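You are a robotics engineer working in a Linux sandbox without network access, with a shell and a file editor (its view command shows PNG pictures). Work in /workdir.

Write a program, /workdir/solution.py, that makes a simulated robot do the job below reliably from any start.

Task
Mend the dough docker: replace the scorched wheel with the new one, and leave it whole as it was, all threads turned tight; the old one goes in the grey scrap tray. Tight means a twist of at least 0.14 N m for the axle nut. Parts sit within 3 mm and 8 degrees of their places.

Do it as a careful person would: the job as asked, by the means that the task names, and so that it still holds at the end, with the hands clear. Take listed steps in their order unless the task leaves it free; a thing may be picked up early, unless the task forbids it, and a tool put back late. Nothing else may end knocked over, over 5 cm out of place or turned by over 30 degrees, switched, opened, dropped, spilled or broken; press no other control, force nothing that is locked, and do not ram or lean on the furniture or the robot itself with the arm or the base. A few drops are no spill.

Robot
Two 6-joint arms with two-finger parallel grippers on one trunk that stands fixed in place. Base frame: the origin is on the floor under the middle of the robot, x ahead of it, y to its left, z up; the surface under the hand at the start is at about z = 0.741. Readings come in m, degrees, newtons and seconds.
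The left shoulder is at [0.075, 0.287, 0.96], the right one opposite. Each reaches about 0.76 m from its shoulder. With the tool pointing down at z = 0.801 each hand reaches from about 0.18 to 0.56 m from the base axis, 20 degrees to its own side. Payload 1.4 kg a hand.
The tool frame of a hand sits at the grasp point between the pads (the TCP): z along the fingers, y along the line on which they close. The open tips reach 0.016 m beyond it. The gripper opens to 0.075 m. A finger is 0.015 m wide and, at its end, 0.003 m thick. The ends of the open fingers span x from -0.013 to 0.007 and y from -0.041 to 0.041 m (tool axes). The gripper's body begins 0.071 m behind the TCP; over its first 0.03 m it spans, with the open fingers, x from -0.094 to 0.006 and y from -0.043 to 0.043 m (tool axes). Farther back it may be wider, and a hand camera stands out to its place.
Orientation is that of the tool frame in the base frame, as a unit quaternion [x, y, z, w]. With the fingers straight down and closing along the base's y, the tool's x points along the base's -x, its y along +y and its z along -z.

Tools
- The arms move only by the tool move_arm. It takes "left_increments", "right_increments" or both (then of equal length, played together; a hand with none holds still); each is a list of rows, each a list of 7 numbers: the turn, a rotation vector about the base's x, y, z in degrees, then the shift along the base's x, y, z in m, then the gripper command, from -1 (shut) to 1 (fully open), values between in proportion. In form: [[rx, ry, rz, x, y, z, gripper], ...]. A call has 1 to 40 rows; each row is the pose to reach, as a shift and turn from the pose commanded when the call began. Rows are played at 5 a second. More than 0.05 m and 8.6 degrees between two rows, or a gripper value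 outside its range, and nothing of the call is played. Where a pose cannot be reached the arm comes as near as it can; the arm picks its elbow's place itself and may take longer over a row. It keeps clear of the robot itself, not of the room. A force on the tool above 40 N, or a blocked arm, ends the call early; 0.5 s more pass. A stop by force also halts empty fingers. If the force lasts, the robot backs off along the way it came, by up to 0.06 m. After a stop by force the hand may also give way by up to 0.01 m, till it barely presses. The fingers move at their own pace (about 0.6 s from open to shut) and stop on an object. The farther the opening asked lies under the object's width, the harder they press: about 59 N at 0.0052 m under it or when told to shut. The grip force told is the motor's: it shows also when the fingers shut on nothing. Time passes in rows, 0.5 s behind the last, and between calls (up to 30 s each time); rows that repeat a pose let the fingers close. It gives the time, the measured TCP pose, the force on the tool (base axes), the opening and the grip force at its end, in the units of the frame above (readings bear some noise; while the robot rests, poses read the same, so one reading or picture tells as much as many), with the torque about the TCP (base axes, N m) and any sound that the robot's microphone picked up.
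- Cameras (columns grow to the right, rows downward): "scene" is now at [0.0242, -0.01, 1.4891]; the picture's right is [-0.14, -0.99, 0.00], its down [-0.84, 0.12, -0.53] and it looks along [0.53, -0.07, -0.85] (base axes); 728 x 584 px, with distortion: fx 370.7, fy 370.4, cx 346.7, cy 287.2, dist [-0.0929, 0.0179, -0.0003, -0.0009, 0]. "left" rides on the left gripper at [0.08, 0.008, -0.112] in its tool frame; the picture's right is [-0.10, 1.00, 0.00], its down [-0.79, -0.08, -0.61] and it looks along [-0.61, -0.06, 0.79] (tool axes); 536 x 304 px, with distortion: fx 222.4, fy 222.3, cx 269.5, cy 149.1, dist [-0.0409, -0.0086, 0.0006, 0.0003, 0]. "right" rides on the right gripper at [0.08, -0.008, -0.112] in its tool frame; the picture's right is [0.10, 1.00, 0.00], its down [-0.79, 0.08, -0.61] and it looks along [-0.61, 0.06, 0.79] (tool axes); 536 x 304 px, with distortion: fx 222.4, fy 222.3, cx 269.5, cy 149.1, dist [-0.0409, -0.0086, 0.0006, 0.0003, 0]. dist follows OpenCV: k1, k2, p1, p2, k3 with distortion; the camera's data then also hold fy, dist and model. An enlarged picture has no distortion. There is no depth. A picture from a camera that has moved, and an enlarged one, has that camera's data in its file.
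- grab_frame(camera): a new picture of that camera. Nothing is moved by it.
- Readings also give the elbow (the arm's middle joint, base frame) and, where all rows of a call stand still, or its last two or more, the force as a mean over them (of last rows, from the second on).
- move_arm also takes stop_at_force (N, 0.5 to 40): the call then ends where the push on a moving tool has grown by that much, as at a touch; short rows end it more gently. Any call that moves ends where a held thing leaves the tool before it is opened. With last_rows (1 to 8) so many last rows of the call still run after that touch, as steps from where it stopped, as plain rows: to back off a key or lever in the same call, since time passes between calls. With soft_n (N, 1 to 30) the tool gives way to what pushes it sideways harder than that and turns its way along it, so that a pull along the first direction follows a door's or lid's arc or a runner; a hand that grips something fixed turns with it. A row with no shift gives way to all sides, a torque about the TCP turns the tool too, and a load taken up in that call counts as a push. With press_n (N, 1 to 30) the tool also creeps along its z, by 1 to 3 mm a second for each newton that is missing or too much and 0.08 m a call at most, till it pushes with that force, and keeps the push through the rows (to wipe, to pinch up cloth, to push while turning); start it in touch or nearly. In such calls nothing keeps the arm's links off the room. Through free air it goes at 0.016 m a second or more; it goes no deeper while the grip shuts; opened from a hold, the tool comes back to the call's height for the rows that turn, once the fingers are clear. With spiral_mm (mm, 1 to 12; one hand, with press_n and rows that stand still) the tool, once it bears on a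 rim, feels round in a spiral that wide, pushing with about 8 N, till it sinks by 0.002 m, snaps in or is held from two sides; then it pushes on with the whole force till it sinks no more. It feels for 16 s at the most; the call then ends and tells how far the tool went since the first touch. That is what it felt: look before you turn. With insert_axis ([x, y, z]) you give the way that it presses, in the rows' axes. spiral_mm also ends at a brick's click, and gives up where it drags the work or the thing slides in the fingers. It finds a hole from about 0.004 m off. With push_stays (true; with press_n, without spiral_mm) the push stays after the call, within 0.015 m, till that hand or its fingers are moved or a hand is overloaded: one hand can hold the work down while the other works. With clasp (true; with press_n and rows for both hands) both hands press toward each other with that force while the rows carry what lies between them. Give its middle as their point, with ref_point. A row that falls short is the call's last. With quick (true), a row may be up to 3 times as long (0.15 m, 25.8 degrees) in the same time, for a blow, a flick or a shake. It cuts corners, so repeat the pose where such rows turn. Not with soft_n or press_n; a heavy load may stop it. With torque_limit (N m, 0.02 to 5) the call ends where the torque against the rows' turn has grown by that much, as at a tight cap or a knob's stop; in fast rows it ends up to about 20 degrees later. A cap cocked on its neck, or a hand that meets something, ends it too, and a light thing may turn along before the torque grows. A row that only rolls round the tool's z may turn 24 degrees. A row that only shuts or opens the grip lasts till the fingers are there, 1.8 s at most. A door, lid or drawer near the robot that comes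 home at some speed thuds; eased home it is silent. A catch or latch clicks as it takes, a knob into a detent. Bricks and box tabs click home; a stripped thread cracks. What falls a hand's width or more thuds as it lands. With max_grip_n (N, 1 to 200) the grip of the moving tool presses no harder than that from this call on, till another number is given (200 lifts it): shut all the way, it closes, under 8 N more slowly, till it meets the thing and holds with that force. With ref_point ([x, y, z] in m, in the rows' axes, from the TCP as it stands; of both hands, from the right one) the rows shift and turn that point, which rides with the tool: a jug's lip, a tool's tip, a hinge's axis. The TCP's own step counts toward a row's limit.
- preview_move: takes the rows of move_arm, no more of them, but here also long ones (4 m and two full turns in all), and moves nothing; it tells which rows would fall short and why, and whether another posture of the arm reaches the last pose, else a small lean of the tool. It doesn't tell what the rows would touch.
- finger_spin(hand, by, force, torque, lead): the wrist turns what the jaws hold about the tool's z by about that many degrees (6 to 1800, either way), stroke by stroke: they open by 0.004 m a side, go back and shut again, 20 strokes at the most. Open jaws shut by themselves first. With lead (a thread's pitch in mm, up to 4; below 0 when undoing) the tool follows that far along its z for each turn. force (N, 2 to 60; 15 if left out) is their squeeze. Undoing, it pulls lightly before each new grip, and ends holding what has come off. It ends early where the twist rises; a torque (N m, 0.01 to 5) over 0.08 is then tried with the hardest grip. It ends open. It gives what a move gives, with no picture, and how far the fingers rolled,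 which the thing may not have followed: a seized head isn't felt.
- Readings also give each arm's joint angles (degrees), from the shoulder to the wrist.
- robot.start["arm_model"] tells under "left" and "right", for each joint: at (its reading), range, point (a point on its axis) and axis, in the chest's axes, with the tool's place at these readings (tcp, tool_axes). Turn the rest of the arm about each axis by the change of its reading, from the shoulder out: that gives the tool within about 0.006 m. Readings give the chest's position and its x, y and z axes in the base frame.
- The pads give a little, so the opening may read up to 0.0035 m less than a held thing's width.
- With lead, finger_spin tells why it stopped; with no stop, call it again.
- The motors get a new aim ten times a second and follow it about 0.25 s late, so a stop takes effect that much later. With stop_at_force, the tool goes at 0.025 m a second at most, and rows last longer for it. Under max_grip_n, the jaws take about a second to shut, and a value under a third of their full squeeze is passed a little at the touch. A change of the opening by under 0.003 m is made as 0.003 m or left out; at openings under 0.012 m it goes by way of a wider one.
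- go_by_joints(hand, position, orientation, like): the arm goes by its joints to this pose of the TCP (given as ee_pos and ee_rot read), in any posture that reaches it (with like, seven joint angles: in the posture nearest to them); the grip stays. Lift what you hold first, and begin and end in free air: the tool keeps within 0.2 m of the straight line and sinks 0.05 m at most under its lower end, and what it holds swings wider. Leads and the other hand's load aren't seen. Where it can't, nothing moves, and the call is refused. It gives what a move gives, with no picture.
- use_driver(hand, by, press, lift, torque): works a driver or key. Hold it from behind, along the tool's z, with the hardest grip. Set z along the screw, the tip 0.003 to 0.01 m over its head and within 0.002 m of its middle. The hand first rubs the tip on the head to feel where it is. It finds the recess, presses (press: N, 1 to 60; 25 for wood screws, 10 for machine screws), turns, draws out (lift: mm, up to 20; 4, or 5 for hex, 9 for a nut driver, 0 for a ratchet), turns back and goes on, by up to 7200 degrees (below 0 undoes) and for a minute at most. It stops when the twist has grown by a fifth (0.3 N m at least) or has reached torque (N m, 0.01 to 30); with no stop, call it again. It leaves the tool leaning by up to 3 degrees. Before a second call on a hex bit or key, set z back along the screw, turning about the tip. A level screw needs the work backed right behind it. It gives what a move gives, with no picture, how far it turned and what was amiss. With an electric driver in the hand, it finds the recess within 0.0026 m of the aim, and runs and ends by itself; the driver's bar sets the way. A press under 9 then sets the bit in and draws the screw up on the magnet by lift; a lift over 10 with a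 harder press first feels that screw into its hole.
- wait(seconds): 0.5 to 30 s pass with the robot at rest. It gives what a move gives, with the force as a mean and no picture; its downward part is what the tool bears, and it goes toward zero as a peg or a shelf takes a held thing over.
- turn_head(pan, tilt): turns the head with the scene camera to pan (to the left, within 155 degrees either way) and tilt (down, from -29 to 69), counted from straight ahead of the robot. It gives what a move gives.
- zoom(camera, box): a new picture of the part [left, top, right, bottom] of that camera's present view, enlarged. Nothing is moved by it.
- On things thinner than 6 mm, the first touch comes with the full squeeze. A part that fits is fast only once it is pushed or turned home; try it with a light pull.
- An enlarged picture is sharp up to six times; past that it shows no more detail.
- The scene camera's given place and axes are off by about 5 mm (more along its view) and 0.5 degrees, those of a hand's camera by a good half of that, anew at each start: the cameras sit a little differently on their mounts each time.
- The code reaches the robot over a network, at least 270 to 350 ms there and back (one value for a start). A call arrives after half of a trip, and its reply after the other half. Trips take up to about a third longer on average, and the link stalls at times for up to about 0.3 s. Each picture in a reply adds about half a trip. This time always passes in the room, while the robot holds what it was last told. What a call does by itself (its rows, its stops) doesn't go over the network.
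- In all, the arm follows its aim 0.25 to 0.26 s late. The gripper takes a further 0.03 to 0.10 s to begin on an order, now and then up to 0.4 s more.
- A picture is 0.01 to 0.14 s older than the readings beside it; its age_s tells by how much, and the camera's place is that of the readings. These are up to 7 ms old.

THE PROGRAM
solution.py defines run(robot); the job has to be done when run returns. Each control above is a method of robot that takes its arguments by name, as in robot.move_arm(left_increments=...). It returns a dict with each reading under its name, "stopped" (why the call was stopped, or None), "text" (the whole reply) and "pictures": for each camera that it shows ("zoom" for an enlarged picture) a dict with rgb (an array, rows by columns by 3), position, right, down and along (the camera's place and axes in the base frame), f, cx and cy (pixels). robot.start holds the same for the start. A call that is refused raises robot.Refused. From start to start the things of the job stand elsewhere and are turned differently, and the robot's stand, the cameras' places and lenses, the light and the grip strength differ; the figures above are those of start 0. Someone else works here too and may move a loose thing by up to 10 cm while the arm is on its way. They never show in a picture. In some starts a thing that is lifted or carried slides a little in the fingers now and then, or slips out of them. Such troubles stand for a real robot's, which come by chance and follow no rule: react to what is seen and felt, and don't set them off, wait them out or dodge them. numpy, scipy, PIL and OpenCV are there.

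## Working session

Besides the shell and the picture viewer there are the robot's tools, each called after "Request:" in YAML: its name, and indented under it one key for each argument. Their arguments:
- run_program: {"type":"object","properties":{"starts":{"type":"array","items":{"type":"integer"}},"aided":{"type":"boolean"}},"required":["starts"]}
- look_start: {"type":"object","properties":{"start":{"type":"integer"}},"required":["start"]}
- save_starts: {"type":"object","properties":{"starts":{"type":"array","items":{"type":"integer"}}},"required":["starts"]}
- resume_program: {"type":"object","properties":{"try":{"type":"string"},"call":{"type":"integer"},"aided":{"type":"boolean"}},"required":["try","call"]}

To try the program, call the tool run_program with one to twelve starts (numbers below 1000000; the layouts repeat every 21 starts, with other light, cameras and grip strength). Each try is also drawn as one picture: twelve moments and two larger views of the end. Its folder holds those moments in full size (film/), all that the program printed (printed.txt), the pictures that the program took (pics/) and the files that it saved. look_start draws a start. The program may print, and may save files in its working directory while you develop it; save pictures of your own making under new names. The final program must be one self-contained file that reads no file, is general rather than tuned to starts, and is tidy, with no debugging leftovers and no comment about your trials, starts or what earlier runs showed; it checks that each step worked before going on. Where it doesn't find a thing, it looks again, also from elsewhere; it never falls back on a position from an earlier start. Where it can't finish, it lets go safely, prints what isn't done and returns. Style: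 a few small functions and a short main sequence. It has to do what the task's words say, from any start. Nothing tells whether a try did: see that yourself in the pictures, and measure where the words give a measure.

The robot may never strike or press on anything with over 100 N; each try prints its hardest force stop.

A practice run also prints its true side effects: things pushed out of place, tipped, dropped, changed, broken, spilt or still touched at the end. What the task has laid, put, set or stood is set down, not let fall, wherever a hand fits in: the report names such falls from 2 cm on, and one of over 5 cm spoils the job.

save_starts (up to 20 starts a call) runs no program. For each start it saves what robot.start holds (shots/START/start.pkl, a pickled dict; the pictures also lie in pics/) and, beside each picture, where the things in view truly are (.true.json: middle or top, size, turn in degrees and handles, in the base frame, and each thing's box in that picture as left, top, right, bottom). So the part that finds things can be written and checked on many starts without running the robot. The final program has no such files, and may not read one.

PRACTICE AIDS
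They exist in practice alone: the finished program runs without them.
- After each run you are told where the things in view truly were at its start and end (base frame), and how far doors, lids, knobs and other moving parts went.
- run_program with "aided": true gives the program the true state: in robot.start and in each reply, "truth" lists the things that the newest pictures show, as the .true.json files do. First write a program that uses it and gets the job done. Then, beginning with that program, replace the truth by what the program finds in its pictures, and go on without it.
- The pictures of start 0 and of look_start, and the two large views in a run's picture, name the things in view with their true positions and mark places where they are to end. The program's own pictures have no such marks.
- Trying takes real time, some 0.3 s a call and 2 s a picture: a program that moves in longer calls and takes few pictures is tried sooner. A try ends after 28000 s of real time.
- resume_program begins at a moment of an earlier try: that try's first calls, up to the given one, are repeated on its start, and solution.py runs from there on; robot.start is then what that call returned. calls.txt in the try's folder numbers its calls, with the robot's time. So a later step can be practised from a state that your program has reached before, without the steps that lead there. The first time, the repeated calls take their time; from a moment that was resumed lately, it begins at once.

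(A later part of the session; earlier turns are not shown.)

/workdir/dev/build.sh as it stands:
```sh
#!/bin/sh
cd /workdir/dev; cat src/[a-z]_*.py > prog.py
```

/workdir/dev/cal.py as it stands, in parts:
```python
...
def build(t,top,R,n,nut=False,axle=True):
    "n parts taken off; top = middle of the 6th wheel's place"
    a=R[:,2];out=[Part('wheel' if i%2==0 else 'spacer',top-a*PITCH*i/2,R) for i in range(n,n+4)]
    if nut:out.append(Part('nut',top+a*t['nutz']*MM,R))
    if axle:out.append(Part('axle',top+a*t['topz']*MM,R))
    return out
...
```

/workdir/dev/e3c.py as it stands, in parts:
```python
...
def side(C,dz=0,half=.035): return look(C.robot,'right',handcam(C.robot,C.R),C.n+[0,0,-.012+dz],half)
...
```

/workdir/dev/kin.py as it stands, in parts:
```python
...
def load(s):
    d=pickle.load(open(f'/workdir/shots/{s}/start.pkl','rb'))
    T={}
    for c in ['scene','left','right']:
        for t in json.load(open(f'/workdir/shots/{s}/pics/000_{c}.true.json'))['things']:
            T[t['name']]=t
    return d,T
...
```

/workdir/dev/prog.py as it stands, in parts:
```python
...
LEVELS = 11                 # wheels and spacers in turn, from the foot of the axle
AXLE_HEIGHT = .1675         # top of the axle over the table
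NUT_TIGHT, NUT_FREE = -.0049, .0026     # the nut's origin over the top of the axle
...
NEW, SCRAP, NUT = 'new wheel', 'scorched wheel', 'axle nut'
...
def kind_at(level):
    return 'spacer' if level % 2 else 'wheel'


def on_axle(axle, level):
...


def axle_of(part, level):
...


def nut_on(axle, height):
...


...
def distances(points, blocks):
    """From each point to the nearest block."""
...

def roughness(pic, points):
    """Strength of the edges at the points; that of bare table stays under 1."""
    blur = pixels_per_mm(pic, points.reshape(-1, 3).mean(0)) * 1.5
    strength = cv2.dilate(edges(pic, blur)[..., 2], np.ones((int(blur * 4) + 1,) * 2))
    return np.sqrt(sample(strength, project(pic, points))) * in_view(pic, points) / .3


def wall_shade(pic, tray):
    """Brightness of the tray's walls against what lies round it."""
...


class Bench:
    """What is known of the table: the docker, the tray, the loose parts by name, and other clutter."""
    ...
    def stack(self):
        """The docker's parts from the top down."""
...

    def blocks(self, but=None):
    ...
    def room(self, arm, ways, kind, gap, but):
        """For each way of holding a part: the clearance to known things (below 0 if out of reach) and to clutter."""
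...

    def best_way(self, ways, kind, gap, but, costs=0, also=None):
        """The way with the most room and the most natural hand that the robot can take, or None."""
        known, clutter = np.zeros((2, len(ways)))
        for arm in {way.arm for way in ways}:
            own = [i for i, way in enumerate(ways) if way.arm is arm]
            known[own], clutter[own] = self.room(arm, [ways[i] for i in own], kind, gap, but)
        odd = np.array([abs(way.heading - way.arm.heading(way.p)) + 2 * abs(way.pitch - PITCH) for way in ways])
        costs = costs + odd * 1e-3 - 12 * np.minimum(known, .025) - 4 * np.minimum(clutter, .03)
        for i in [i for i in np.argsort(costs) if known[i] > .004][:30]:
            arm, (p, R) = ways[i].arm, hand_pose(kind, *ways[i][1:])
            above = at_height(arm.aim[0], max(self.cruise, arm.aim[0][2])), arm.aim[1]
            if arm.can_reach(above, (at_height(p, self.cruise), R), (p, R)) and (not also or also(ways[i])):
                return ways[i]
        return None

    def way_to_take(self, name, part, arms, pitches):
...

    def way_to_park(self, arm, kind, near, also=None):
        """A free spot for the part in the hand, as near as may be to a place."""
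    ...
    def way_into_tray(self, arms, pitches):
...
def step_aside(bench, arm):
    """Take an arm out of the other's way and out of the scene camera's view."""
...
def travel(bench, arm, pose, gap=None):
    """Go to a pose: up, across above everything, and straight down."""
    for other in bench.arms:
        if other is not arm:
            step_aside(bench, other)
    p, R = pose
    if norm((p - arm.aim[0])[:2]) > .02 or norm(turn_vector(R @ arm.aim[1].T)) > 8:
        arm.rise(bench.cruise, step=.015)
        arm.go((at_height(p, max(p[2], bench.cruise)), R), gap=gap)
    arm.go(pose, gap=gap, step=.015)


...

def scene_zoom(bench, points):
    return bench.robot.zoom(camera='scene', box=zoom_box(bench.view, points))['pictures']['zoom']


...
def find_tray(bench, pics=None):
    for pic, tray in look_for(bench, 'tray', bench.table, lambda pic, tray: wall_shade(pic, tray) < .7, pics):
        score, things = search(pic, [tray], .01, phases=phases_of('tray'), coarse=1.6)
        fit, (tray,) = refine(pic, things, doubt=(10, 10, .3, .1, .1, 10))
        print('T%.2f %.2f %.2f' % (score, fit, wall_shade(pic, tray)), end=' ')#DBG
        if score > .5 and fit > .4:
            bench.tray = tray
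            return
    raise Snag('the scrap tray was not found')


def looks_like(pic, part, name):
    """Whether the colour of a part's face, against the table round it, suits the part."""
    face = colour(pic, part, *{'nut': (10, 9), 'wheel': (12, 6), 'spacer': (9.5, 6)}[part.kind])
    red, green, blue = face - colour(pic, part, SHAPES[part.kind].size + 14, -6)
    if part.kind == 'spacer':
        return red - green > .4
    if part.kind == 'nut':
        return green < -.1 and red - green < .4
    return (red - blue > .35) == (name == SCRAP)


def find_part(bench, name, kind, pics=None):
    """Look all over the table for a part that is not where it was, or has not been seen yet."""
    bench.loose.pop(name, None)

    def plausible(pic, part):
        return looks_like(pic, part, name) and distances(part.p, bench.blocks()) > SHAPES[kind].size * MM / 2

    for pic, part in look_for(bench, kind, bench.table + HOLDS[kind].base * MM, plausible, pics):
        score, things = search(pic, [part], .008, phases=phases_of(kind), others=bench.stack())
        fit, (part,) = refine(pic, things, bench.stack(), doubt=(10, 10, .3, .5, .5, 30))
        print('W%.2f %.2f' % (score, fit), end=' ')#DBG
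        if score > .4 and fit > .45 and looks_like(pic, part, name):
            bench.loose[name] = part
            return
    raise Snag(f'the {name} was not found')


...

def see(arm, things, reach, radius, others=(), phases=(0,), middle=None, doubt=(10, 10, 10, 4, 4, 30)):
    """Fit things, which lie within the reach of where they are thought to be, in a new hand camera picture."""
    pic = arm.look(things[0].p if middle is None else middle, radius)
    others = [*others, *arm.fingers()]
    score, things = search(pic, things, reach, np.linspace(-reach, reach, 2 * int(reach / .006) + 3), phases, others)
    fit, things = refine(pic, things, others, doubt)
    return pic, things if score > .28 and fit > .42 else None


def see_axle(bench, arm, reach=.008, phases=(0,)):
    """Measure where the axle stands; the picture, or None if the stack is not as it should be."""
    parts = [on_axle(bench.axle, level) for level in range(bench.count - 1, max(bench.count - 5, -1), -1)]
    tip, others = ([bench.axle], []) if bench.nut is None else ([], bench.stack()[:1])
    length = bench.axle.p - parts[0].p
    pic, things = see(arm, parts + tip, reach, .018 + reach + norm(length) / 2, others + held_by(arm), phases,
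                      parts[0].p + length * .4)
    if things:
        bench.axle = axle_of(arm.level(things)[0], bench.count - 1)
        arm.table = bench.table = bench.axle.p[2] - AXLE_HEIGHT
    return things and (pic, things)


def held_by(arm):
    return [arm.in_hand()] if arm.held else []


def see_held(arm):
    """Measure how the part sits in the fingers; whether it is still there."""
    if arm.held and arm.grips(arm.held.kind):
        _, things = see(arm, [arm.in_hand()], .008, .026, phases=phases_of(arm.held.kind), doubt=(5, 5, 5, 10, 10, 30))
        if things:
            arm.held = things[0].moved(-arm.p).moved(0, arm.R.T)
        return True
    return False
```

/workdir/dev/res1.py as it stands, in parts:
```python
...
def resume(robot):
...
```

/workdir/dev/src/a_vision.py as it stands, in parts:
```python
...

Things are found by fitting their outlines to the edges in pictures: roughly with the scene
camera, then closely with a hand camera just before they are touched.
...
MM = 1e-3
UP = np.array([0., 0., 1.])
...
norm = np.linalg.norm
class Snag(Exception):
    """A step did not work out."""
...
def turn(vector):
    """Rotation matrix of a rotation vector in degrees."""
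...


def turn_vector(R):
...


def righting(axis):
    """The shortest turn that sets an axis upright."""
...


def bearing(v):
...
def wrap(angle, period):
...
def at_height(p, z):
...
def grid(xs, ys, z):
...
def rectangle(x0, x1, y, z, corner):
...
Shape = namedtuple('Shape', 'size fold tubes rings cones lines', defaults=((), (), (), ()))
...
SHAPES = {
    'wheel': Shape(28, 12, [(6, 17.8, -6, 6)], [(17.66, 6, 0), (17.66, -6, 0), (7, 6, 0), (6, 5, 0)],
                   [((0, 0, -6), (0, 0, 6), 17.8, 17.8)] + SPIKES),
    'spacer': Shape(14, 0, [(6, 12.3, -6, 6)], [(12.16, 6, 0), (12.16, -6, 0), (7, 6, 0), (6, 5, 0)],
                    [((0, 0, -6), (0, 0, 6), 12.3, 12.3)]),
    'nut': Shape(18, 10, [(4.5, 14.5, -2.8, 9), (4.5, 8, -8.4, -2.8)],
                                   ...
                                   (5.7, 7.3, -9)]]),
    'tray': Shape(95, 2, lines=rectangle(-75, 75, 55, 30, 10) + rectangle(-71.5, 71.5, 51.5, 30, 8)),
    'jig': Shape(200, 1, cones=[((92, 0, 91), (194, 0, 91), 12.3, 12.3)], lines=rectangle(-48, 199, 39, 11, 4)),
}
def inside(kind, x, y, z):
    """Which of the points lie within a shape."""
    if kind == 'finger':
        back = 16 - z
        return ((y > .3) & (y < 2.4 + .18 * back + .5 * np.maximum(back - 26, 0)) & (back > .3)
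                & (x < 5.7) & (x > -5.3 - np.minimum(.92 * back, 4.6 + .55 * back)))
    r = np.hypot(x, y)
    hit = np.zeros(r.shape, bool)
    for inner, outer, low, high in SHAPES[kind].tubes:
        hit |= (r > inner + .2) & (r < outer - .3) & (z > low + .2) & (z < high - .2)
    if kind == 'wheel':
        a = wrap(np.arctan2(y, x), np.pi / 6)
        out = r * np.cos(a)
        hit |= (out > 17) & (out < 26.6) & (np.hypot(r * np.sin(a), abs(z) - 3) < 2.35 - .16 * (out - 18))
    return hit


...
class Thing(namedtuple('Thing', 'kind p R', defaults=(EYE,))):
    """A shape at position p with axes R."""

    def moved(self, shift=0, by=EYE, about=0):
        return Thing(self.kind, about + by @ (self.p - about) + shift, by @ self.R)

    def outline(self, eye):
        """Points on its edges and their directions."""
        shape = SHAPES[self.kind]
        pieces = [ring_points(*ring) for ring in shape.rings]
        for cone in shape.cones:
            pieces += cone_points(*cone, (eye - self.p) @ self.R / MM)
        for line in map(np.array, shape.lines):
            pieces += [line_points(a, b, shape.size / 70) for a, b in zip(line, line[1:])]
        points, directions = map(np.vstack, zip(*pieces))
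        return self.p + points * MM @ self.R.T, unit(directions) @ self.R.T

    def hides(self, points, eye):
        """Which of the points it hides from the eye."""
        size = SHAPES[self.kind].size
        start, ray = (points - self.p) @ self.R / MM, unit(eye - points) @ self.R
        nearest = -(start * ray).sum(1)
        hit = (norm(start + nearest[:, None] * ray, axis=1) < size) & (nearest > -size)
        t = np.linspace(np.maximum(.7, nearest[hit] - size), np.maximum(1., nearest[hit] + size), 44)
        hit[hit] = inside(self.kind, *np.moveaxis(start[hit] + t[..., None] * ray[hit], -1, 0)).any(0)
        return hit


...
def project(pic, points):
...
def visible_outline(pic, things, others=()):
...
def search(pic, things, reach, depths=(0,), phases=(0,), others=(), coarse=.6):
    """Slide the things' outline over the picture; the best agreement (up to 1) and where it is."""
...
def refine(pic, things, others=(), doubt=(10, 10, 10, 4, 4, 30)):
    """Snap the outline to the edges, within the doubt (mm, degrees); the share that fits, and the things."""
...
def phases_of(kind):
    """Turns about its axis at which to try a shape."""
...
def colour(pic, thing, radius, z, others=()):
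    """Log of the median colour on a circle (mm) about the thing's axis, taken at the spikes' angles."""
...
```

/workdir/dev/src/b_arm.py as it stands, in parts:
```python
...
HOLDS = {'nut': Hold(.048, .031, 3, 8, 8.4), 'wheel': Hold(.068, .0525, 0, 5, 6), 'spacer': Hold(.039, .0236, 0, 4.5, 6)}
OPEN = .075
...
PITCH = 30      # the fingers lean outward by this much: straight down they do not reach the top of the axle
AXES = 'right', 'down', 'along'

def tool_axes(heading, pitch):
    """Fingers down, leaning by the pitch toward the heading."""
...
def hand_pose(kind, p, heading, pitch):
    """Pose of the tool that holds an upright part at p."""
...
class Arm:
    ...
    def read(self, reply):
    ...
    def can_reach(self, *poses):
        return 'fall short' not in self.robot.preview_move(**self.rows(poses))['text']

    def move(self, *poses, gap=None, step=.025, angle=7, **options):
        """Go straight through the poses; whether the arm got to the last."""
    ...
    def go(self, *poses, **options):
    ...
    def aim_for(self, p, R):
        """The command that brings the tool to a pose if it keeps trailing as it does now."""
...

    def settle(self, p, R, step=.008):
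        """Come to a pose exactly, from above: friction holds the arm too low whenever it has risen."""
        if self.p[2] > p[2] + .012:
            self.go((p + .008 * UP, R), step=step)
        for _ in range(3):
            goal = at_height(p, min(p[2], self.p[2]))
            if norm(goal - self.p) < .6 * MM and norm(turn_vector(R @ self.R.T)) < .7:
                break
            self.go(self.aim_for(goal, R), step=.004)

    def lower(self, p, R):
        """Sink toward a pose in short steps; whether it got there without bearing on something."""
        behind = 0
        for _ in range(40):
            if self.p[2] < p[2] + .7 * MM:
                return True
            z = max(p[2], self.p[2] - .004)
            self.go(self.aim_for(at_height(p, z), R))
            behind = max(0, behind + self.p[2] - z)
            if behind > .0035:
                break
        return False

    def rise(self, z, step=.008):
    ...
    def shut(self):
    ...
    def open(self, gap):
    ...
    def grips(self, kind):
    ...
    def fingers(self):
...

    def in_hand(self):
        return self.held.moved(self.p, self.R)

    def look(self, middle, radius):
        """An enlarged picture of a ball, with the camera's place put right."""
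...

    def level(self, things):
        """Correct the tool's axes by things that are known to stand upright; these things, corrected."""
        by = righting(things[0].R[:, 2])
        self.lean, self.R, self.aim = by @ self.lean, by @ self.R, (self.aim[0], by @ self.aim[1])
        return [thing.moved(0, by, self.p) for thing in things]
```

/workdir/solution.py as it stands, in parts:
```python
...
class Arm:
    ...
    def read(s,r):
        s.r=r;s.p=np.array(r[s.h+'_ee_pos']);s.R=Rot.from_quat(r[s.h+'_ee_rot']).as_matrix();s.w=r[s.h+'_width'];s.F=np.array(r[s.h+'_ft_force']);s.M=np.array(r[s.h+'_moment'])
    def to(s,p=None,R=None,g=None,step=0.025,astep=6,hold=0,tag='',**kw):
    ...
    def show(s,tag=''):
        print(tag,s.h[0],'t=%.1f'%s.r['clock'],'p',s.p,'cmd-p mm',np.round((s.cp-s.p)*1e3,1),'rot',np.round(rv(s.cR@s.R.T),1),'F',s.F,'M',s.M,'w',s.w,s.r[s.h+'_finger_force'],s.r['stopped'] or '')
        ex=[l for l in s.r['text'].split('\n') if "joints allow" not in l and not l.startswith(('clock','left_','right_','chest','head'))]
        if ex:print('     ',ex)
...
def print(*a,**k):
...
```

```bash
cd /workdir/dev; python3 - <<'E'
def sub(f,*pairs):
    s=open(f).read()
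    for a,b in pairs:
        assert a in s,(f,a[:60])
        s=s.replace(a,b)
    open(f,'w').write(s)
def cut(f,a,b,new):
    s=open(f).read();i=s.index(a);j=s.index(b,i) if b else len(s);open(f,'w').write(s[:i]+new+s[j:])
import inspect
open('ed.py','w').write('''def sub(f,*pairs):
    f='/workdir/dev/src/'+f;s=open(f).read()
    for a,b in pairs:
        assert s.count(a)==1,(f,s.count(a),a[:70])
        s=s.replace(a,b)
    open(f,'w').write(s)
def cut(f,a,b,new):
    f='/workdir/dev/src/'+f;s=open(f).read();i=s.index(a);j=s.index(b,i+1) if b else len(s);open(f,'w').write(s[:i]+new+s[j:])
''')
E
python3 - <<'E'
from ed import *
sub('a_vision.py',
("""    'tray': Shape(95, 2, lines=rectangle(-75, 75, 55, 30, 10) + rectangle(-71.5, 71.5, 51.5, 30, 8)),""",
"""    'tray': Shape(95, 2, lines=rectangle(-75, 75, 55, 30, 10) + rectangle(-71.5, 71.5, 51.5, 30, 8)
                  + rectangle(-75, 75, 55, 1, 10) + rectangle(-71.5, 71.5, 51.5, 4, 8)),"""),
("""    r = np.hypot(x, y)
    hit = np.zeros""","""    if kind == 'tray':
        return (abs(np.maximum(abs(x) - 73.2, abs(y) - 53.2)) < 1.7) & (abs(z - 15) < 14.5)
    r = np.hypot(x, y)
    hit = np.zeros"""),
("np.maximum(1., nearest[hit] + size), 44)","np.maximum(1., nearest[hit] + size), 16 + size)"))
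cut('b_arm.py','    def settle(','    def lower(','''    def trim(self):
        """At rest in free air: take over whatever the tool is off its command beyond the usual friction."""
        self.aim = self.p + np.clip(self.aim[0] - self.p, -1.5 * MM, 1.5 * MM), self.aim[1]

    def settle(self, p, R):
        """Come to a pose exactly, and from above, as friction holds a risen arm too low; whether it got down."""
        if self.p[2] > p[2] + .012:
            self.go((p + .006 * UP, R), step=.008)
        self.lower(p, R)
        for _ in range(2):
            if norm((p - self.p)[:2]) > .7 * MM:
                self.go(self.aim_for(at_height(p, self.p[2]), R))
        return self.p[2] < p[2] + .003

''')
cut('b_arm.py','    def level(',None,'''    def level(self, pic, thing):
        """Correct the tool's axes, and the picture's, by a thing known to stand upright; the thing, corrected."""
        tilt = turn_vector(righting(thing.R[:, 2]) @ self.lean) * [1, 1, 0]
        by = turn(tilt * 8 / max(8, norm(tilt))) @ self.lean.T
        self.lean, self.R, self.aim = by @ self.lean, by @ self.R, (self.aim[0], by @ self.aim[1])
        pic.update(position=self.p + by @ (pic['position'] - self.p), **{a: by @ pic[a] for a in AXES})
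        return thing.moved(0, by, self.p)
''')
sub('b_arm.py',("""    def in_hand(self):
        return self.held.moved(self.p, self.R)
""","""    def hold(self, part):
        self.held = part.moved(-self.p).moved(0, self.R.T)

    def in_hand(self):
        return [self.held.moved(self.p, self.R)] if self.held else []
"""))
sub('d_find.py',
("""        print('T%.2f %.2f %.2f' % (score, fit, wall_shade(pic, tray)), end=' ')#DBG
        if score > .5 and fit > .4:""","        if score > .6 and wall_shade(pic, tray) < .55:"),
("        print('W%.2f %.2f' % (score, fit), end=' ')#DBG\n",""),
("fit, (tray,) = refine","_, (tray,) = refine"),
("    arm.go(pose, gap=gap, step=.015)\n","    sinks = p[2] < arm.aim[0][2] - .01\n    arm.go(pose, gap=gap, step=.015)\n    if sinks:\n        arm.trim()\n"))
cut('d_find.py','def see(',None,'''def see(arm, things, reach, radius, others=(), phases=(0,), middle=None, doubt=(10, 10, 10, 4, 4, 30)):
    """A new hand camera picture, and the first of some things that lie within the reach of their place, or None."""
    pic = arm.look(things[0].p if middle is None else middle, radius)
    others = [*others, *arm.fingers()]
    score, things = search(pic, things, reach, np.linspace(-reach, reach, 2 * int(reach / .006) + 3), phases, others)
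    fit, things = refine(pic, things, others, doubt)
    return pic, things[0] if score > .28 and fit > .42 else None


def see_held(arm):
    """Measure how the part sits in the fingers now, as it may have slid."""
    if not arm.grips(arm.held.kind):
        raise Snag(f'the {arm.held.kind} slipped out of the fingers')
    _, part = see(arm, arm.in_hand(), .008, .026, phases=phases_of(arm.held.kind), doubt=(5, 5, 5, 10, 10, 30))
    if part:
        arm.hold(part)


def see_axle(bench, rough=False):
    """Measure where the axle stands, by the parts that are surely on it; the picture."""
    arm, reach = bench.arm, .024 if rough else .007
    parts = [on_axle(bench.axle, level) for level in range(bench.count)][:-5:-1]
    top = [bench.axle] if bench.nut is None else bench.stack()[:1]
    unsure = [] if rough or bench.nut is None else top
    bare = bench.axle.p - parts[0].p
    pic, part = see(arm, parts + top[len(unsure):], reach, .02 + reach + norm(bare) / 2, unsure + arm.in_hand(),
                    phases_of('wheel') if rough else (0,), parts[0].p + bare * .4)
    if part:
        bench.axle = axle_of(arm.level(pic, part), bench.count - 1)
        arm.table = bench.table = bench.axle.p[2] - AXLE_HEIGHT
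        return pic
    if rough:
        raise Snag('the axle was not seen')
    return see_axle(bench, rough=True)


def lift_over(bench, pic, seat):
    """How far above its seat a part is on the axle, or None if it is not on it."""
    others = [bench.axle, *(on_axle(bench.axle, level) for level in range(bench.count)[-2:]), *bench.arm.fingers()]
    for lift in np.arange(0, bench.axle.p[2] + .012 - seat.p[2], .004):
        score, (part,) = search(pic, [seat.moved(lift * UP)], .003, phases=phases_of(seat.kind), others=others)
        if score > .42:
            ray = part.p - pic['position']
            part = part.moved(ray * ((seat.p - part.p)[:2] @ ray[:2]) / (ray[:2] @ ray[:2]))
            fit, (part,) = refine(pic, [part], others, doubt=(.15, .15, 5, 4, 4, 30))
            if fit > .5:
                return part.p[2] - seat.p[2]
    return None


def see_nut(bench):
    """Measure how high the nut is on the axle; None if it is off."""
    lift = lift_over(bench, see_axle(bench), nut_on(bench.axle, NUT_TIGHT))
    bench.nut = None if lift is None else NUT_TIGHT + lift
    return bench.nut
''')
E
cat > src/e_work.py <<'E'


# ---------------------------------------------------------------- moving parts about

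def carry_pose(arm, p, heading):
    """Pose of the tool that has the part in its fingers upright at p."""
    R = tool_axes(heading, arm.pitch)
    R = righting(R @ arm.held.R[:, 2]) @ R
    return p - R @ arm.held.p, R


def holder(bench):
    """The arm that has a part in its fingers, if any."""
    for arm in bench.arms:
        if arm.held and not arm.grips(arm.held.kind):
            arm.open(OPEN)
    return next((arm for arm in bench.arms if arm.held), None)


def grasp(arm, part, heading, pitch):
    if not arm.settle(*hand_pose(part.kind, part.p, heading, pitch)):
        raise Snag(f'the fingers did not get round the {part.kind}')
    arm.hold(part)
    arm.held, arm.pitch = arm.held.moved(arm.held.p * [0, -1, 0]), pitch
    arm.shut()
    if not arm.grips(part.kind):
        arm.open(HOLDS[part.kind].gap)
        raise Snag(f'the fingers missed the {part.kind}')


def see_loose(bench, arm, name, part, reach):
    """Measure where a loose part lies; None if it is not about there."""
    pic, part = see(arm, [part], reach, .03 + reach, bench.stack(), phases_of(part.kind))
    if part and looks_like(pic, part, name):
        bench.loose[name] = arm.level(pic, part)
        return bench.loose[name]
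    return None


def take_up(bench, name, kind, arms, pitches):
    """Take a part off the table; whether one of the arms can get at it with one of the pitches."""
    for _ in range(6):
        if name not in bench.loose:
            find_part(bench, name, kind)
        part = bench.loose[name]
        way = bench.way_to_take(name, part, arms, pitches)
        if not way:
            return False
        travel(bench, way.arm, hand_pose(kind, part.p + .04 * UP, way.heading, way.pitch), HOLDS[kind].gap)
        seen = see_loose(bench, way.arm, name, part, .024)
        if not seen:
            del bench.loose[name]
        elif norm(seen.p - part.p) < .005:
            way.arm.table = seen.p[2] - HOLDS[kind].base * MM
            grasp(way.arm, seen, way.heading, way.pitch)
            del bench.loose[name]
            way.arm.rise(seen.p[2] + .04)
            return True
    raise Snag(f'the {name} could not be taken up')


def set_down(bench, name, way, gap):
    """Lower the part in the hand until it rests, let go, and look where it lies."""
    arm = way.arm
    see_held(arm)
    p, R = carry_pose(arm, way.p + (arm.table - bench.table) * UP, way.heading)
    if not arm.settle(p + .006 * UP, R) and arm.p[2] > p[2] + .012 or arm.lower(p - .02 * UP, R):
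        raise Snag(f'the {name} did not come to rest where it should')
    part, = arm.in_hand()
    arm.open(gap)
    bench.loose[name] = part
    arm.rise(p[2] + .04)
    if not see_loose(bench, arm, name, part, .01):
        del bench.loose[name]


def park(bench, name, near, also=None):
    """Put the part in the hand on a spot of the table that is seen to be bare."""
    arm = holder(bench)
    for _ in range(4):
        way = bench.way_to_park(arm, arm.held.kind, near, also)
        if not way:
            break
        travel(bench, arm, carry_pose(arm, way.p + .07 * UP, way.heading))
        patch = at_height(way.p, 0) + grid(*[np.linspace(-.03, .03, 13)] * 2, arm.table)
        taken = roughness(arm.look(way.p, .05), patch) > 1.5
        if taken.sum() < 6:
            return set_down(bench, name, way, HOLDS[arm.held.kind].gap)
        bench.clutter = np.vstack([bench.clutter, patch[taken]])
    raise Snag(f'no free spot was found for the {name}')


def fetch(bench, name, kind, arm, pitch):
    """Have an arm hold a part with this pitch, by way of the table if it is held or can be reached only otherwise."""
    def handy(way):
        return bench.way_to_take(name, Thing(kind, way.p), [arm], [pitch])

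    for _ in range(5):
        if holder(bench) is arm and arm.pitch == pitch:
            return
        if holder(bench):
            park(bench, name, arm.model['point'][0] * [1, .3, 0] + [.32, 0, 0], handy)
        elif not (take_up(bench, name, kind, [arm], [pitch]) or take_up(bench, name, kind, bench.arms, PITCHES)):
            break
    raise Snag(f'the {name} cannot be reached')


def in_tray(bench, part):
    return (abs((part.p - bench.tray.p) @ bench.tray.R)[:2] < [.066, .046]).all()


def scrap(bench):
    """Lay the scorched wheel in the scrap tray."""
    for _ in range(5):
        arm = holder(bench)
        way = arm and bench.way_into_tray([arm], [arm.pitch]) or bench.way_into_tray(bench.arms, PITCHES)
        if not way:
            raise Snag('the scrap tray is out of reach')
        fetch(bench, SCRAP, 'wheel', way.arm, way.pitch)
        travel(bench, way.arm, carry_pose(way.arm, way.p + .075 * UP, way.heading))
        before = bench.tray
        see_tray(bench, way.arm)
        if norm((bench.tray.p - before.p)[:2]) < .004:
            set_down(bench, SCRAP, way, .06)
            if SCRAP not in bench.loose or in_tray(bench, bench.loose[SCRAP]):
                return
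    raise Snag('the scorched wheel is not in the tray')


# ---------------------------------------------------------------- the parts on the axle

def name_at(level):
    return f'{kind_at(level)} {level // 2 + 1}'


def hover_over_axle(bench, kind):
    """Open fingers above the axle; their heading."""
    heading = bench.arm.heading(bench.axle.p)
    travel(bench, bench.arm, hand_pose(kind, bench.axle.p + .025 * UP, heading, PITCH), HOLDS[kind].gap)
    return heading


def lift_of_level(bench, level):
    """Look whether the part of the top level is on the axle; how far above its seat, or None."""
    hover_over_axle(bench, kind_at(level))
    bench.count = level
    return lift_over(bench, see_axle(bench), on_axle(bench.axle, level))


def take_off(bench, level, name):
    """Draw the top part off the axle and, unless it is scrap, put it by."""
    arm = bench.arm
    if not holder(bench):
        lift = lift_of_level(bench, level)
        if lift is None:
            return find_part(bench, name, kind_at(level))
        grasp(arm, on_axle(bench.axle, level).moved(lift * UP), arm.heading(bench.axle.p), PITCH)
    arm.rise(bench.cruise, step=.006)
    if name != SCRAP:
        park(bench, name, bench.axle.p)
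    else:
        see_held(arm)


def slide_on(bench, seat):
    """Bring the hole of the part in the hand over the axle and lower it to a seat (a function of the axle)."""
    arm, kind = bench.arm, bench.arm.held.kind
    heading, over = arm.heading(bench.axle.p), (HOLDS[kind].base + 14) * MM
    travel(bench, arm, carry_pose(arm, bench.axle.p + over * UP, heading))
    for _ in range(5):
        see_held(arm)
        see_axle(bench)
        part, = arm.in_hand()
        twist = wrap(bearing(bench.axle.R[:, 0]) - bearing(part.R[:, 0]), 30) if kind == 'wheel' else 0
        if norm((part.p - bench.axle.p)[:2]) < .002 and abs(twist) < 3 and part.R[2, 2] > np.cos(np.radians(2)):
            break
        heading += twist
        arm.settle(*carry_pose(arm, bench.axle.p + over * UP, heading))
    p, R = carry_pose(arm, at_height(bench.axle.p, seat(bench.axle).p[2]), heading)
    arm.settle(at_height(p, arm.p[2] - .009), R)
    arm.lower(p - .004 * UP, R)
    if arm.p[2] > p[2] + .003:
        arm.rise(bench.cruise)
        raise Snag(f'the {kind} caught on the axle')


def put_on(bench, level, name):
    """Put a part on the axle and see that it sits on the one below."""
    arm, kind = bench.arm, kind_at(level)
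    lift = None if holder(bench) or name in bench.loose else lift_of_level(bench, level)
    if lift is None or lift > .002:
        if lift is None:
            fetch(bench, name, kind, arm, PITCH)
        else:
            grasp(arm, on_axle(bench.axle, level).moved(lift * UP), arm.heading(bench.axle.p), PITCH)
            arm.rise(bench.cruise, step=.006)
        slide_on(bench, lambda axle: on_axle(axle, level))
        arm.open(HOLDS[kind].gap)
        arm.rise(bench.axle.p[2] + .03)
        lift = lift_of_level(bench, level)
    if lift is None or lift > .002:
        raise Snag(f'the {name} is not on its seat')
    bench.count = level + 1


# ---------------------------------------------------------------- the nut

def stroke(bench, direction, press=.001, **options):
    """Grip the nut, turn it a quarter about the axle (direction 1 undoes) and let go; whether it went all the way."""
    arm, nut = bench.arm, bench.stack()[0]
    headings = arm.heading(nut.p) + direction * np.linspace(-45, 45, 13)
    arm.go(hand_pose('nut', nut.p, headings[0], PITCH), gap=HOLDS['nut'].gap, angle=8.3)
    arm.trim()
    arm.shut()
    if not arm.grips('nut'):
        arm.open(HOLDS['nut'].gap)
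        raise Snag('the fingers missed the nut')
    options.setdefault('angle', 8.3)
    through = arm.move(*(hand_pose('nut', nut.p - press * UP, heading, PITCH) for heading in headings[1:]), **options)
    arm.open(HOLDS['nut'].gap)
    return through


def fingers_round_nut(bench):
    """Bring the open fingers round the nut; whether it is on the axle."""
    heading = hover_over_axle(bench, 'nut')
    see_axle(bench, rough=True)
    if see_nut(bench) is None:
        return False
    hover_over_axle(bench, 'nut')
    if not bench.arm.settle(*hand_pose('nut', bench.stack()[0].p, heading, PITCH)):
        raise Snag('the fingers did not get round the nut')
    return True


def unscrew(bench):
    """Turn the nut until it has risen off its thread."""
    for _ in range(12):
        before = bench.nut
        for _ in range(4 if before < NUT_FREE - MM else 2):
            stroke(bench, 1)
        if see_nut(bench) is None:
            raise Snag('the nut is not to be seen on the axle')
        if bench.nut > NUT_FREE - MM and bench.nut < before + .3 * MM:
            return
    raise Snag('the nut does not come loose')


def take_nut_off(bench):
    arm = bench.arm
    if not holder(bench):
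        if not fingers_round_nut(bench):
            return find_part(bench, NUT, 'nut')
        unscrew(bench)
        nut = bench.stack()[0]
        arm.go(hand_pose('nut', nut.p, arm.heading(nut.p), PITCH))
        grasp(arm, nut, arm.heading(nut.p), PITCH)
        bench.nut = None
    arm.rise(bench.cruise, step=.005)
    park(bench, NUT, bench.axle.p)


def put_nut_on(bench):
    arm = bench.arm
    if holder(bench) or NUT in bench.loose or not fingers_round_nut(bench):
        fetch(bench, NUT, 'nut', arm, PITCH)
        slide_on(bench, lambda axle: nut_on(axle, NUT_FREE))
        arm.open(HOLDS['nut'].gap)
        bench.nut = NUT_FREE
    for _ in range(12):
        if see_nut(bench) is None:
            raise Snag('the nut is not on the axle')
        if not all(stroke(bench, -1, .003, torque_limit=.2) for _ in range(4)):
            break
    see_nut(bench)
    stroke(bench, -1, torque_limit=.2, angle=2)
    see_nut(bench)


# ---------------------------------------------------------------- the job

def attempt(step, bench, *args):
    """Do a step; each begins with what it finds, so after a snag it is simply begun again."""
    for tries_left in reversed(range(5)):
        try:
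            return step(bench, *args)
        except Snag as snag:
            if not tries_left:
                raise
            print(f'Trying again: {snag}.')


def mend(bench):
    attempt(survey, bench)
    levels = range(bench.scorched, LEVELS)
    attempt(take_nut_off, bench)
    for level in reversed(levels):
        attempt(take_off, bench, level, SCRAP if level == bench.scorched else name_at(level))
    attempt(scrap, bench)
    for level in levels:
        attempt(put_on, bench, level, NEW if level == bench.scorched else name_at(level))
    attempt(put_nut_on, bench)


def run(robot):
    bench = Bench(robot)
    try:
        mend(bench)
        print('The docker is mended.')
    except Snag as snag:
        print(f'Not done: {snag}.')
    for arm in bench.arms:
        step_aside(bench, arm)
E
python3 - <<'E'
from ed import *
sub('b_arm.py',("AXES = 'right'","PITCHES = 0, 15, PITCH, 45\nAXES = 'right'"))
sub('d_find.py',("def lift_over(","""def see_tray(bench, arm):
    \"\"\"Measure where the tray stands under the hand; if it is not there, look for it anew.\"\"\"
    tray = Thing('tray', at_height(bench.tray.p, arm.table), bench.tray.R)
    pic, others = arm.look(tray.p + .015 * UP, .1), arm.in_hand() + arm.fingers()
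    score, things = search(pic, [tray], .025, np.linspace(-.02, .02, 9), (-3, 0, 3), others, coarse=1.2)
    _, (tray,) = refine(pic, things, others, doubt=(10, 10, 2, .3, .3, 10))
    if score > .5 and wall_shade(pic, tray) < .7:
        bench.tray = Thing('tray', at_height(tray.p, bench.table), turn(UP * bearing(tray.R[:, 0])))
    else:
        find_tray(bench)


def lift_over("""))
E
./build.sh
cat > harness.py <<'E'
"""Development wrapper: logs calls, keeps pictures with overlays, saves checkpoints for resume_program."""
import sys,os,pickle,time,traceback,json
import numpy as np,cv2
sys.path.insert(0,'/workdir/dev')
import prog
from prog import *
np.set_printoptions(precision=1,suppress=True,linewidth=250,floatmode='fixed')
OUT=open('out.txt','w')
def log(*a): print(*a,file=OUT,flush=True)
class G: n=0;bench=None;truth=[];depth=0;clock=0;last={}
SKIP=('clock','left_','right_','chest','head')
class Proxy:
    def __init__(s,robot): s._r=robot;s.start=robot.start;s.Refused=robot.Refused
    def __getattr__(s,name):
        f=getattr(s._r,name)
        def call(**k):
            G.n+=1
            try:r=f(**k)
            except Exception as e: log(f'#{G.n} {name} REFUSED',e);raise
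            if r.get('truth'):G.truth=r['truth']
            G.clock=r.get('clock',G.clock)
            for c,p in r.get('pictures',{}).items(): p['n']=G.n
            G.reply=r;G.k=k
            if name=='preview_move' and 'short' in r['text']:log(f'   #{G.n} preview',r['text'][:150])
            return r
        return call
def true_changes():
    out=[];now=set()
    for t in G.truth:
        if 'centre' in t:
            key=(t['name'],*t['centre'],t['yaw'],t['tilt']);now.add(key)
            if not any(k[0]==key[0] and max(abs(a-b) for a,b in zip(k[1:4],key[1:4]))<.0015 and abs(k[4]-key[4])<3 and abs(k[5]-key[5])<2 for k in G.last):out.append('%s %.3f %.3f %.3f y%d t%d'%key)
    G.last=now or G.last
    return '; '.join(out)
def wrap_(obj,name,after):
    f=getattr(obj,name)
    def g(*a,**k):
        r=f(*a,**k);after(r,*a,**k);return r
    setattr(obj,name,g)
def after_move(ok,arm,*poses,**k):
    r=G.reply;h=arm.side;ex=[l for l in r['text'].split('\n') if 'joints allow' not in l and not l.startswith(SKIP)]
    log(f"   #{G.n} {h[0]} {sys._getframe(2).f_code.co_name if sys._getframe(2).f_code.co_name!='go' else sys._getframe(3).f_code.co_name} t{G.clock:.0f} p",arm.p*1e3,'lag',(arm.aim[0]-arm.p)*1e3,turn_vector(arm.aim[1]@arm.R.T),'h%.0f'%bearing(-arm.R[:,0]),'F',np.array(r[h+'_ft_force']),'Mz %.2f w %.1f'%(arm.torque,arm.width*1e3),r['stopped'] or '',ex or '')
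def overlay(pic,things,others,text):
    im=np.ascontiguousarray(pic['rgb'][:,:,::-1]);P,_=visible_outline(pic,things,others)
    for u in project(pic,P)[::2]:cv2.circle(im,tuple(int(x*16) for x in u),9,(0,255,0),-1,cv2.LINE_AA,4)
    cv2.putText(im,text,(4,im.shape[0]-6),0,.45,(0,255,255),1,cv2.LINE_AA);return im
def after_search(r,pic,things,*a,**k): G.score=r[0]
def after_refine(r,pic,things,others=(),*a,**k):
    who=sys._getframe(2).f_code.co_name;who=sys._getframe(3).f_code.co_name if who=='see' else who;t=r[1][0]
    log(f"  *{pic.get('n')} {who} {t.kind} score {G.score:.2f} fit {r[0]:.2f} p",t.p*1e3,'tilt',np.degrees(t.R[:2,2]),'yaw %.0f'%bearing(t.R[:,0]))
    os.makedirs('fits',exist_ok=True);G.fits=getattr(G,'fits',0)+1
    cv2.imwrite(f"fits/{pic.get('n',0):04d}_{G.fits:03d}_{who}.jpg",overlay(pic,r[1],others,f'{t.kind} {G.score:.2f} {r[0]:.2f}'))
    keep(pic,dict(who=who,start=[tuple(x) for x in things],end=[tuple(x) for x in r[1]],others=[tuple(x) for x in others],fit=r[0],score=G.score))
KEPT={}
def keep(pic,note=None):
    os.makedirs('kept',exist_ok=True);n=pic.get('n',0)
    if n not in KEPT:
        cv2.imwrite(f'kept/{n:04d}.png',pic['rgb'][:,:,::-1]);KEPT[n]=dict({k:v for k,v in pic.items() if isinstance(k,str) and k!='rgb'},notes=[])
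    if note:KEPT[n]['notes'].append(dict(note,cam={k:pic[k] for k in('position',*AXES)}))
    pickle.dump(KEPT[n],open(f'kept/{n:04d}.pkl','wb'))
wrap_(prog.Arm,'move',after_move);wrap_(prog,'search',after_search);wrap_(prog,'refine',after_refine)
wrap_(prog.Arm,'look',lambda r,*a:keep(r));wrap_(prog,'scene_zoom',lambda r,*a:keep(r))
wrap_(prog.Arm,'level',lambda r,arm,*a:log('      lean',turn_vector(arm.lean),'p',r.p*1e3))
wrap_(prog.Arm,'open',lambda r,*a,**k:(lambda c:c and log('      TRUE',c))(true_changes()))
wrap_(prog,'lift_over',lambda r,*a,**k:log('      lift',r and round(r*1e3,2)))
wrap_(prog,'roughness',lambda r,pic,pts:pts.shape[0]<20 and log('      rough max %.2f n>1.5: %d'%(r.max(),(r>1.5).sum())))
def after_way(w,bench,ways,kind,gap,but,*a,**k):
    log('   way',sys._getframe(2).f_code.co_name,kind,w and (w.arm.side,str(w.p*1e3),'swing %.0f'%(w.heading-w.arm.heading(w.p)),w.pitch,str(np.array(bench.room(w.arm,[w],kind,gap,but)).ravel()*1e3)))
wrap_(prog.Bench,'best_way',after_way)
def after_looks(r,pic,part,name):
    if sys._getframe(2).f_code.co_name!='plausible':
        face=colour(pic,part,*{'nut':(10,9),'wheel':(12,6),'spacer':(9.5,6)}[part.kind]);log('      looks',name,r,'face',np.exp(face),'rel %.2f %.2f %.2f'%tuple(face-colour(pic,part,SHAPES[part.kind].size+14,-6)))
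wrap_(prog,'looks_like',after_looks)
class Pk(pickle.Pickler):
    def persistent_id(s,o): return 'robot' if isinstance(o,Proxy) else None
class Un(pickle.Unpickler):
    def persistent_load(s,i): return G.robot
class Stop(Exception):pass
def main(robot,resume=None,until=99,after=None):
    G.robot=Proxy(robot);attempt=prog.attempt;G.step=0;t0=time.time()
    prog.print=lambda *a:(log('PRINT',*a),print(*a))
    first=0
    if resume:
        ck=Un(open(f'/workdir/runs/{resume[0]}/ck/{resume[1]}.pkl','rb')).load();G.n=ck['n'];first=resume[1];prog.Bench=lambda r:ck['bench']
    def att(step,bench,*args):
        G.bench=bench
        if G.depth:return attempt(step,bench,*args)
        i=G.step;G.step+=1
        if i<first:return
        prog.Bench=type(bench);os.makedirs('ck',exist_ok=True);Pk(open(f'ck/{i}.pkl','wb')).dump(dict(n=G.n,bench=bench))
        log(f'== {i} {step.__name__} {args} call {G.n} t{G.clock:.0f} real {time.time()-t0:.0f}s cpu {time.process_time():.0f}s')
        if i>until:raise Stop
        G.depth+=1
        try:return attempt(step,bench,*args)
        finally:G.depth-=1
    prog.attempt=att
    try:prog.run(G.robot)
    except Stop:pass
    except Exception:log(traceback.format_exc());raise
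    if after:after(G.bench)
    log(f'== end call {G.n} t{G.clock:.0f} real {time.time()-t0:.0f}s cpu {time.process_time():.0f}s')
E
cat > mk.sh <<'E'
#!/bin/sh
# usage: mk.sh "args for main"
/workdir/dev/build.sh
printf "import sys\nsys.path.insert(0,'/workdir/dev')\nimport harness\ndef run(robot): harness.main(robot,$1)\n" > /workdir/solution.py
cd /workdir/dev; python3 -c "import prog"
E
chmod +x mk.sh; ./mk.sh ""
cat > t9.py <<'E'
import sys,time,pickle,json
from prog import *
np.set_printoptions(precision=0,suppress=True,linewidth=200)
class Fake:
    def __init__(s,n): s.start=pickle.load(open(f'/workdir/shots/{n}/start.pkl','rb'))
    def preview_move(s,**k): return dict(text='ok')
def show(B,w,kind,gap,but): return '-' if not w else f"{w.arm.side[0]} sw{w.heading-w.arm.heading(w.p):.0f} p{w.pitch} room{np.array(B.room(w.arm,[w],kind,gap,but)).ravel()*1e3}"
for n,d in pickle.load(open('benches.pkl','rb')).items():
    if len(sys.argv)>1 and str(n) not in sys.argv[1:]:continue
    T={t['name']:t for c in('scene','left','right') for t in json.load(open(f'/workdir/shots/{n}/pics/000_{c}.true.json'))['things']}
    B=Bench(Fake(n));B.__dict__.update(d);t=T['grey scrap tray'];off=B.axle.p-T['axle nut']['centre']
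    B.tray=Thing('tray',at_height(t['top']+off,B.table),turn(UP*t['yaw']));B.clutter=B.clutter[distances(B.clutter,B.blocks())>.04]
    t0=time.time();w0=B.way_to_take('stack',B.stack()[0],B.arms,[30]);s0=show(B,w0,'nut',.048,'stack');B.nut=None;B.count=6
    w=B.way_to_take(NEW,B.loose[NEW],B.arms[:1],[30]);w2=B.way_to_take(NEW,B.loose[NEW],B.arms,PITCHES)
    a=B.way_into_tray(B.arms[:1],[30]);b=B.way_into_tray(B.arms,PITCHES)
    print(n,'nut',s0,'| wheel',show(B,w,'wheel',.068,NEW),'/',show(B,w2,'wheel',.068,NEW),'| tray',show(B,a,'wheel',.06,'tray'),'/',show(B,b,'wheel',.06,'tray'),b and (b.p-B.tray.p)[:2]*1e3,'%.0fs'%(time.time()-t0),flush=True)
E
python3 t9.py
```

```text
0 nut l sw0 p30 room[72. 61.] | wheel l sw0 p30 room[106.  inf] / l sw0 p30 room[106.  inf] | tray - / r sw0 p15 room[24. 52.] [ 5. -1.] 2s
2 nut l sw0 p30 room[70. 77.] | wheel l sw0 p30 room[179.  inf] / l sw0 p30 room[179.  inf] | tray - / r sw0 p15 room[24. inf] [5. 1.] 2s
3 nut l sw0 p30 room[73. inf] | wheel l sw0 p30 room[104.  inf] / l sw0 p30 room[104.  inf] | tray - / r sw10 p15 room[23. inf] [0. 0.] 2s
4 nut l sw0 p30 room[72. 64.] | wheel l sw0 p30 room[147.  37.] / l sw0 p30 room[147.  37.] | tray - / r sw0 p15 room[23. inf] [0. 0.] 2s
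5 nut l sw0 p30 room[70. inf] | wheel - / - | tray - / r sw-30 p15 room[23. inf] [0. 0.] 2s
6 nut l sw0 p30 room[71. 83.] | wheel l sw0 p30 room[62. inf] / l sw0 p30 room[62. inf] | tray - / r sw0 p15 room[23. 86.] [0. 0.] 2s
7 nut l sw0 p30 room[73. inf] | wheel l sw25 p30 room[ 8. 44.] / l sw25 p30 room[ 8. 44.] | tray - / r sw30 p45 room[ 9. inf] [8. 8.] 2s
8 nut l sw0 p30 room[70. 87.] | wheel l sw0 p30 room[31. inf] / l sw0 p30 room[31. inf] | tray - / r sw20 p30 room[15. inf] [  5. -10.] 2s
9 nut l sw0 p30 room[72. inf] | wheel l sw0 p30 room[157.  inf] / l sw0 p30 room[157.  inf] | tray - / r sw-10 p15 room[24. inf] [0. 0.] 2s
10 nut l sw0 p30 room[72. inf] | wheel l sw-10 p30 room[20.  7.] / l sw-55 p45 room[26. 12.] | tray - / r sw0 p30 room[14. 77.] [-10.  -3.] 2s
11 nut l sw0 p30 room[70. inf] | wheel l sw0 p30 room[99. inf] / l sw0 p30 room[99. inf] | tray l sw0 p30 room[11. inf] / r sw-10 p15 room[24. inf] [ 0. -0.] 2s
14 nut l sw0 p30 room[70. 83.] | wheel l sw15 p30 room[21. inf] / l sw15 p45 room[28. inf] | tray - / r sw0 p15 room[24. 32.] [5. 0.] 2s
15 nut l sw0 p30 room[70. inf] | wheel l sw-5 p30 room[25. 29.] / l sw-5 p30 room[25. 29.] | tray l sw10 p30 room[14. inf] / l sw10 p30 room[14. inf] [5. 1.] 2s
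16 nut l sw0 p30 room[70. 81.] | wheel l sw0 p30 room[42. inf] / l sw0 p30 room[42. inf] | tray l sw0 p30 room[14. inf] / r sw-10 p15 room[23. inf] [0. 0.] 2s
17 nut l sw0 p30 room[71. 82.] | wheel l sw0 p30 room[129.  inf] / l sw0 p30 room[129.  inf] | tray - / - None 2s
18 nut l sw0 p30 room[71. inf] | wheel l sw25 p30 room[26. 61.] / l sw25 p30 room[26. 61.] | tray - / r sw0 p15 room[23. inf] [0. 0.] 2s
19 nut l sw0 p30 room[70. 85.] | wheel l sw0 p30 room[116.  inf] / l sw0 p30 room[116.  inf] | tray - / r sw-10 p30 room[14. inf] [-10.  -2.] 2s
```

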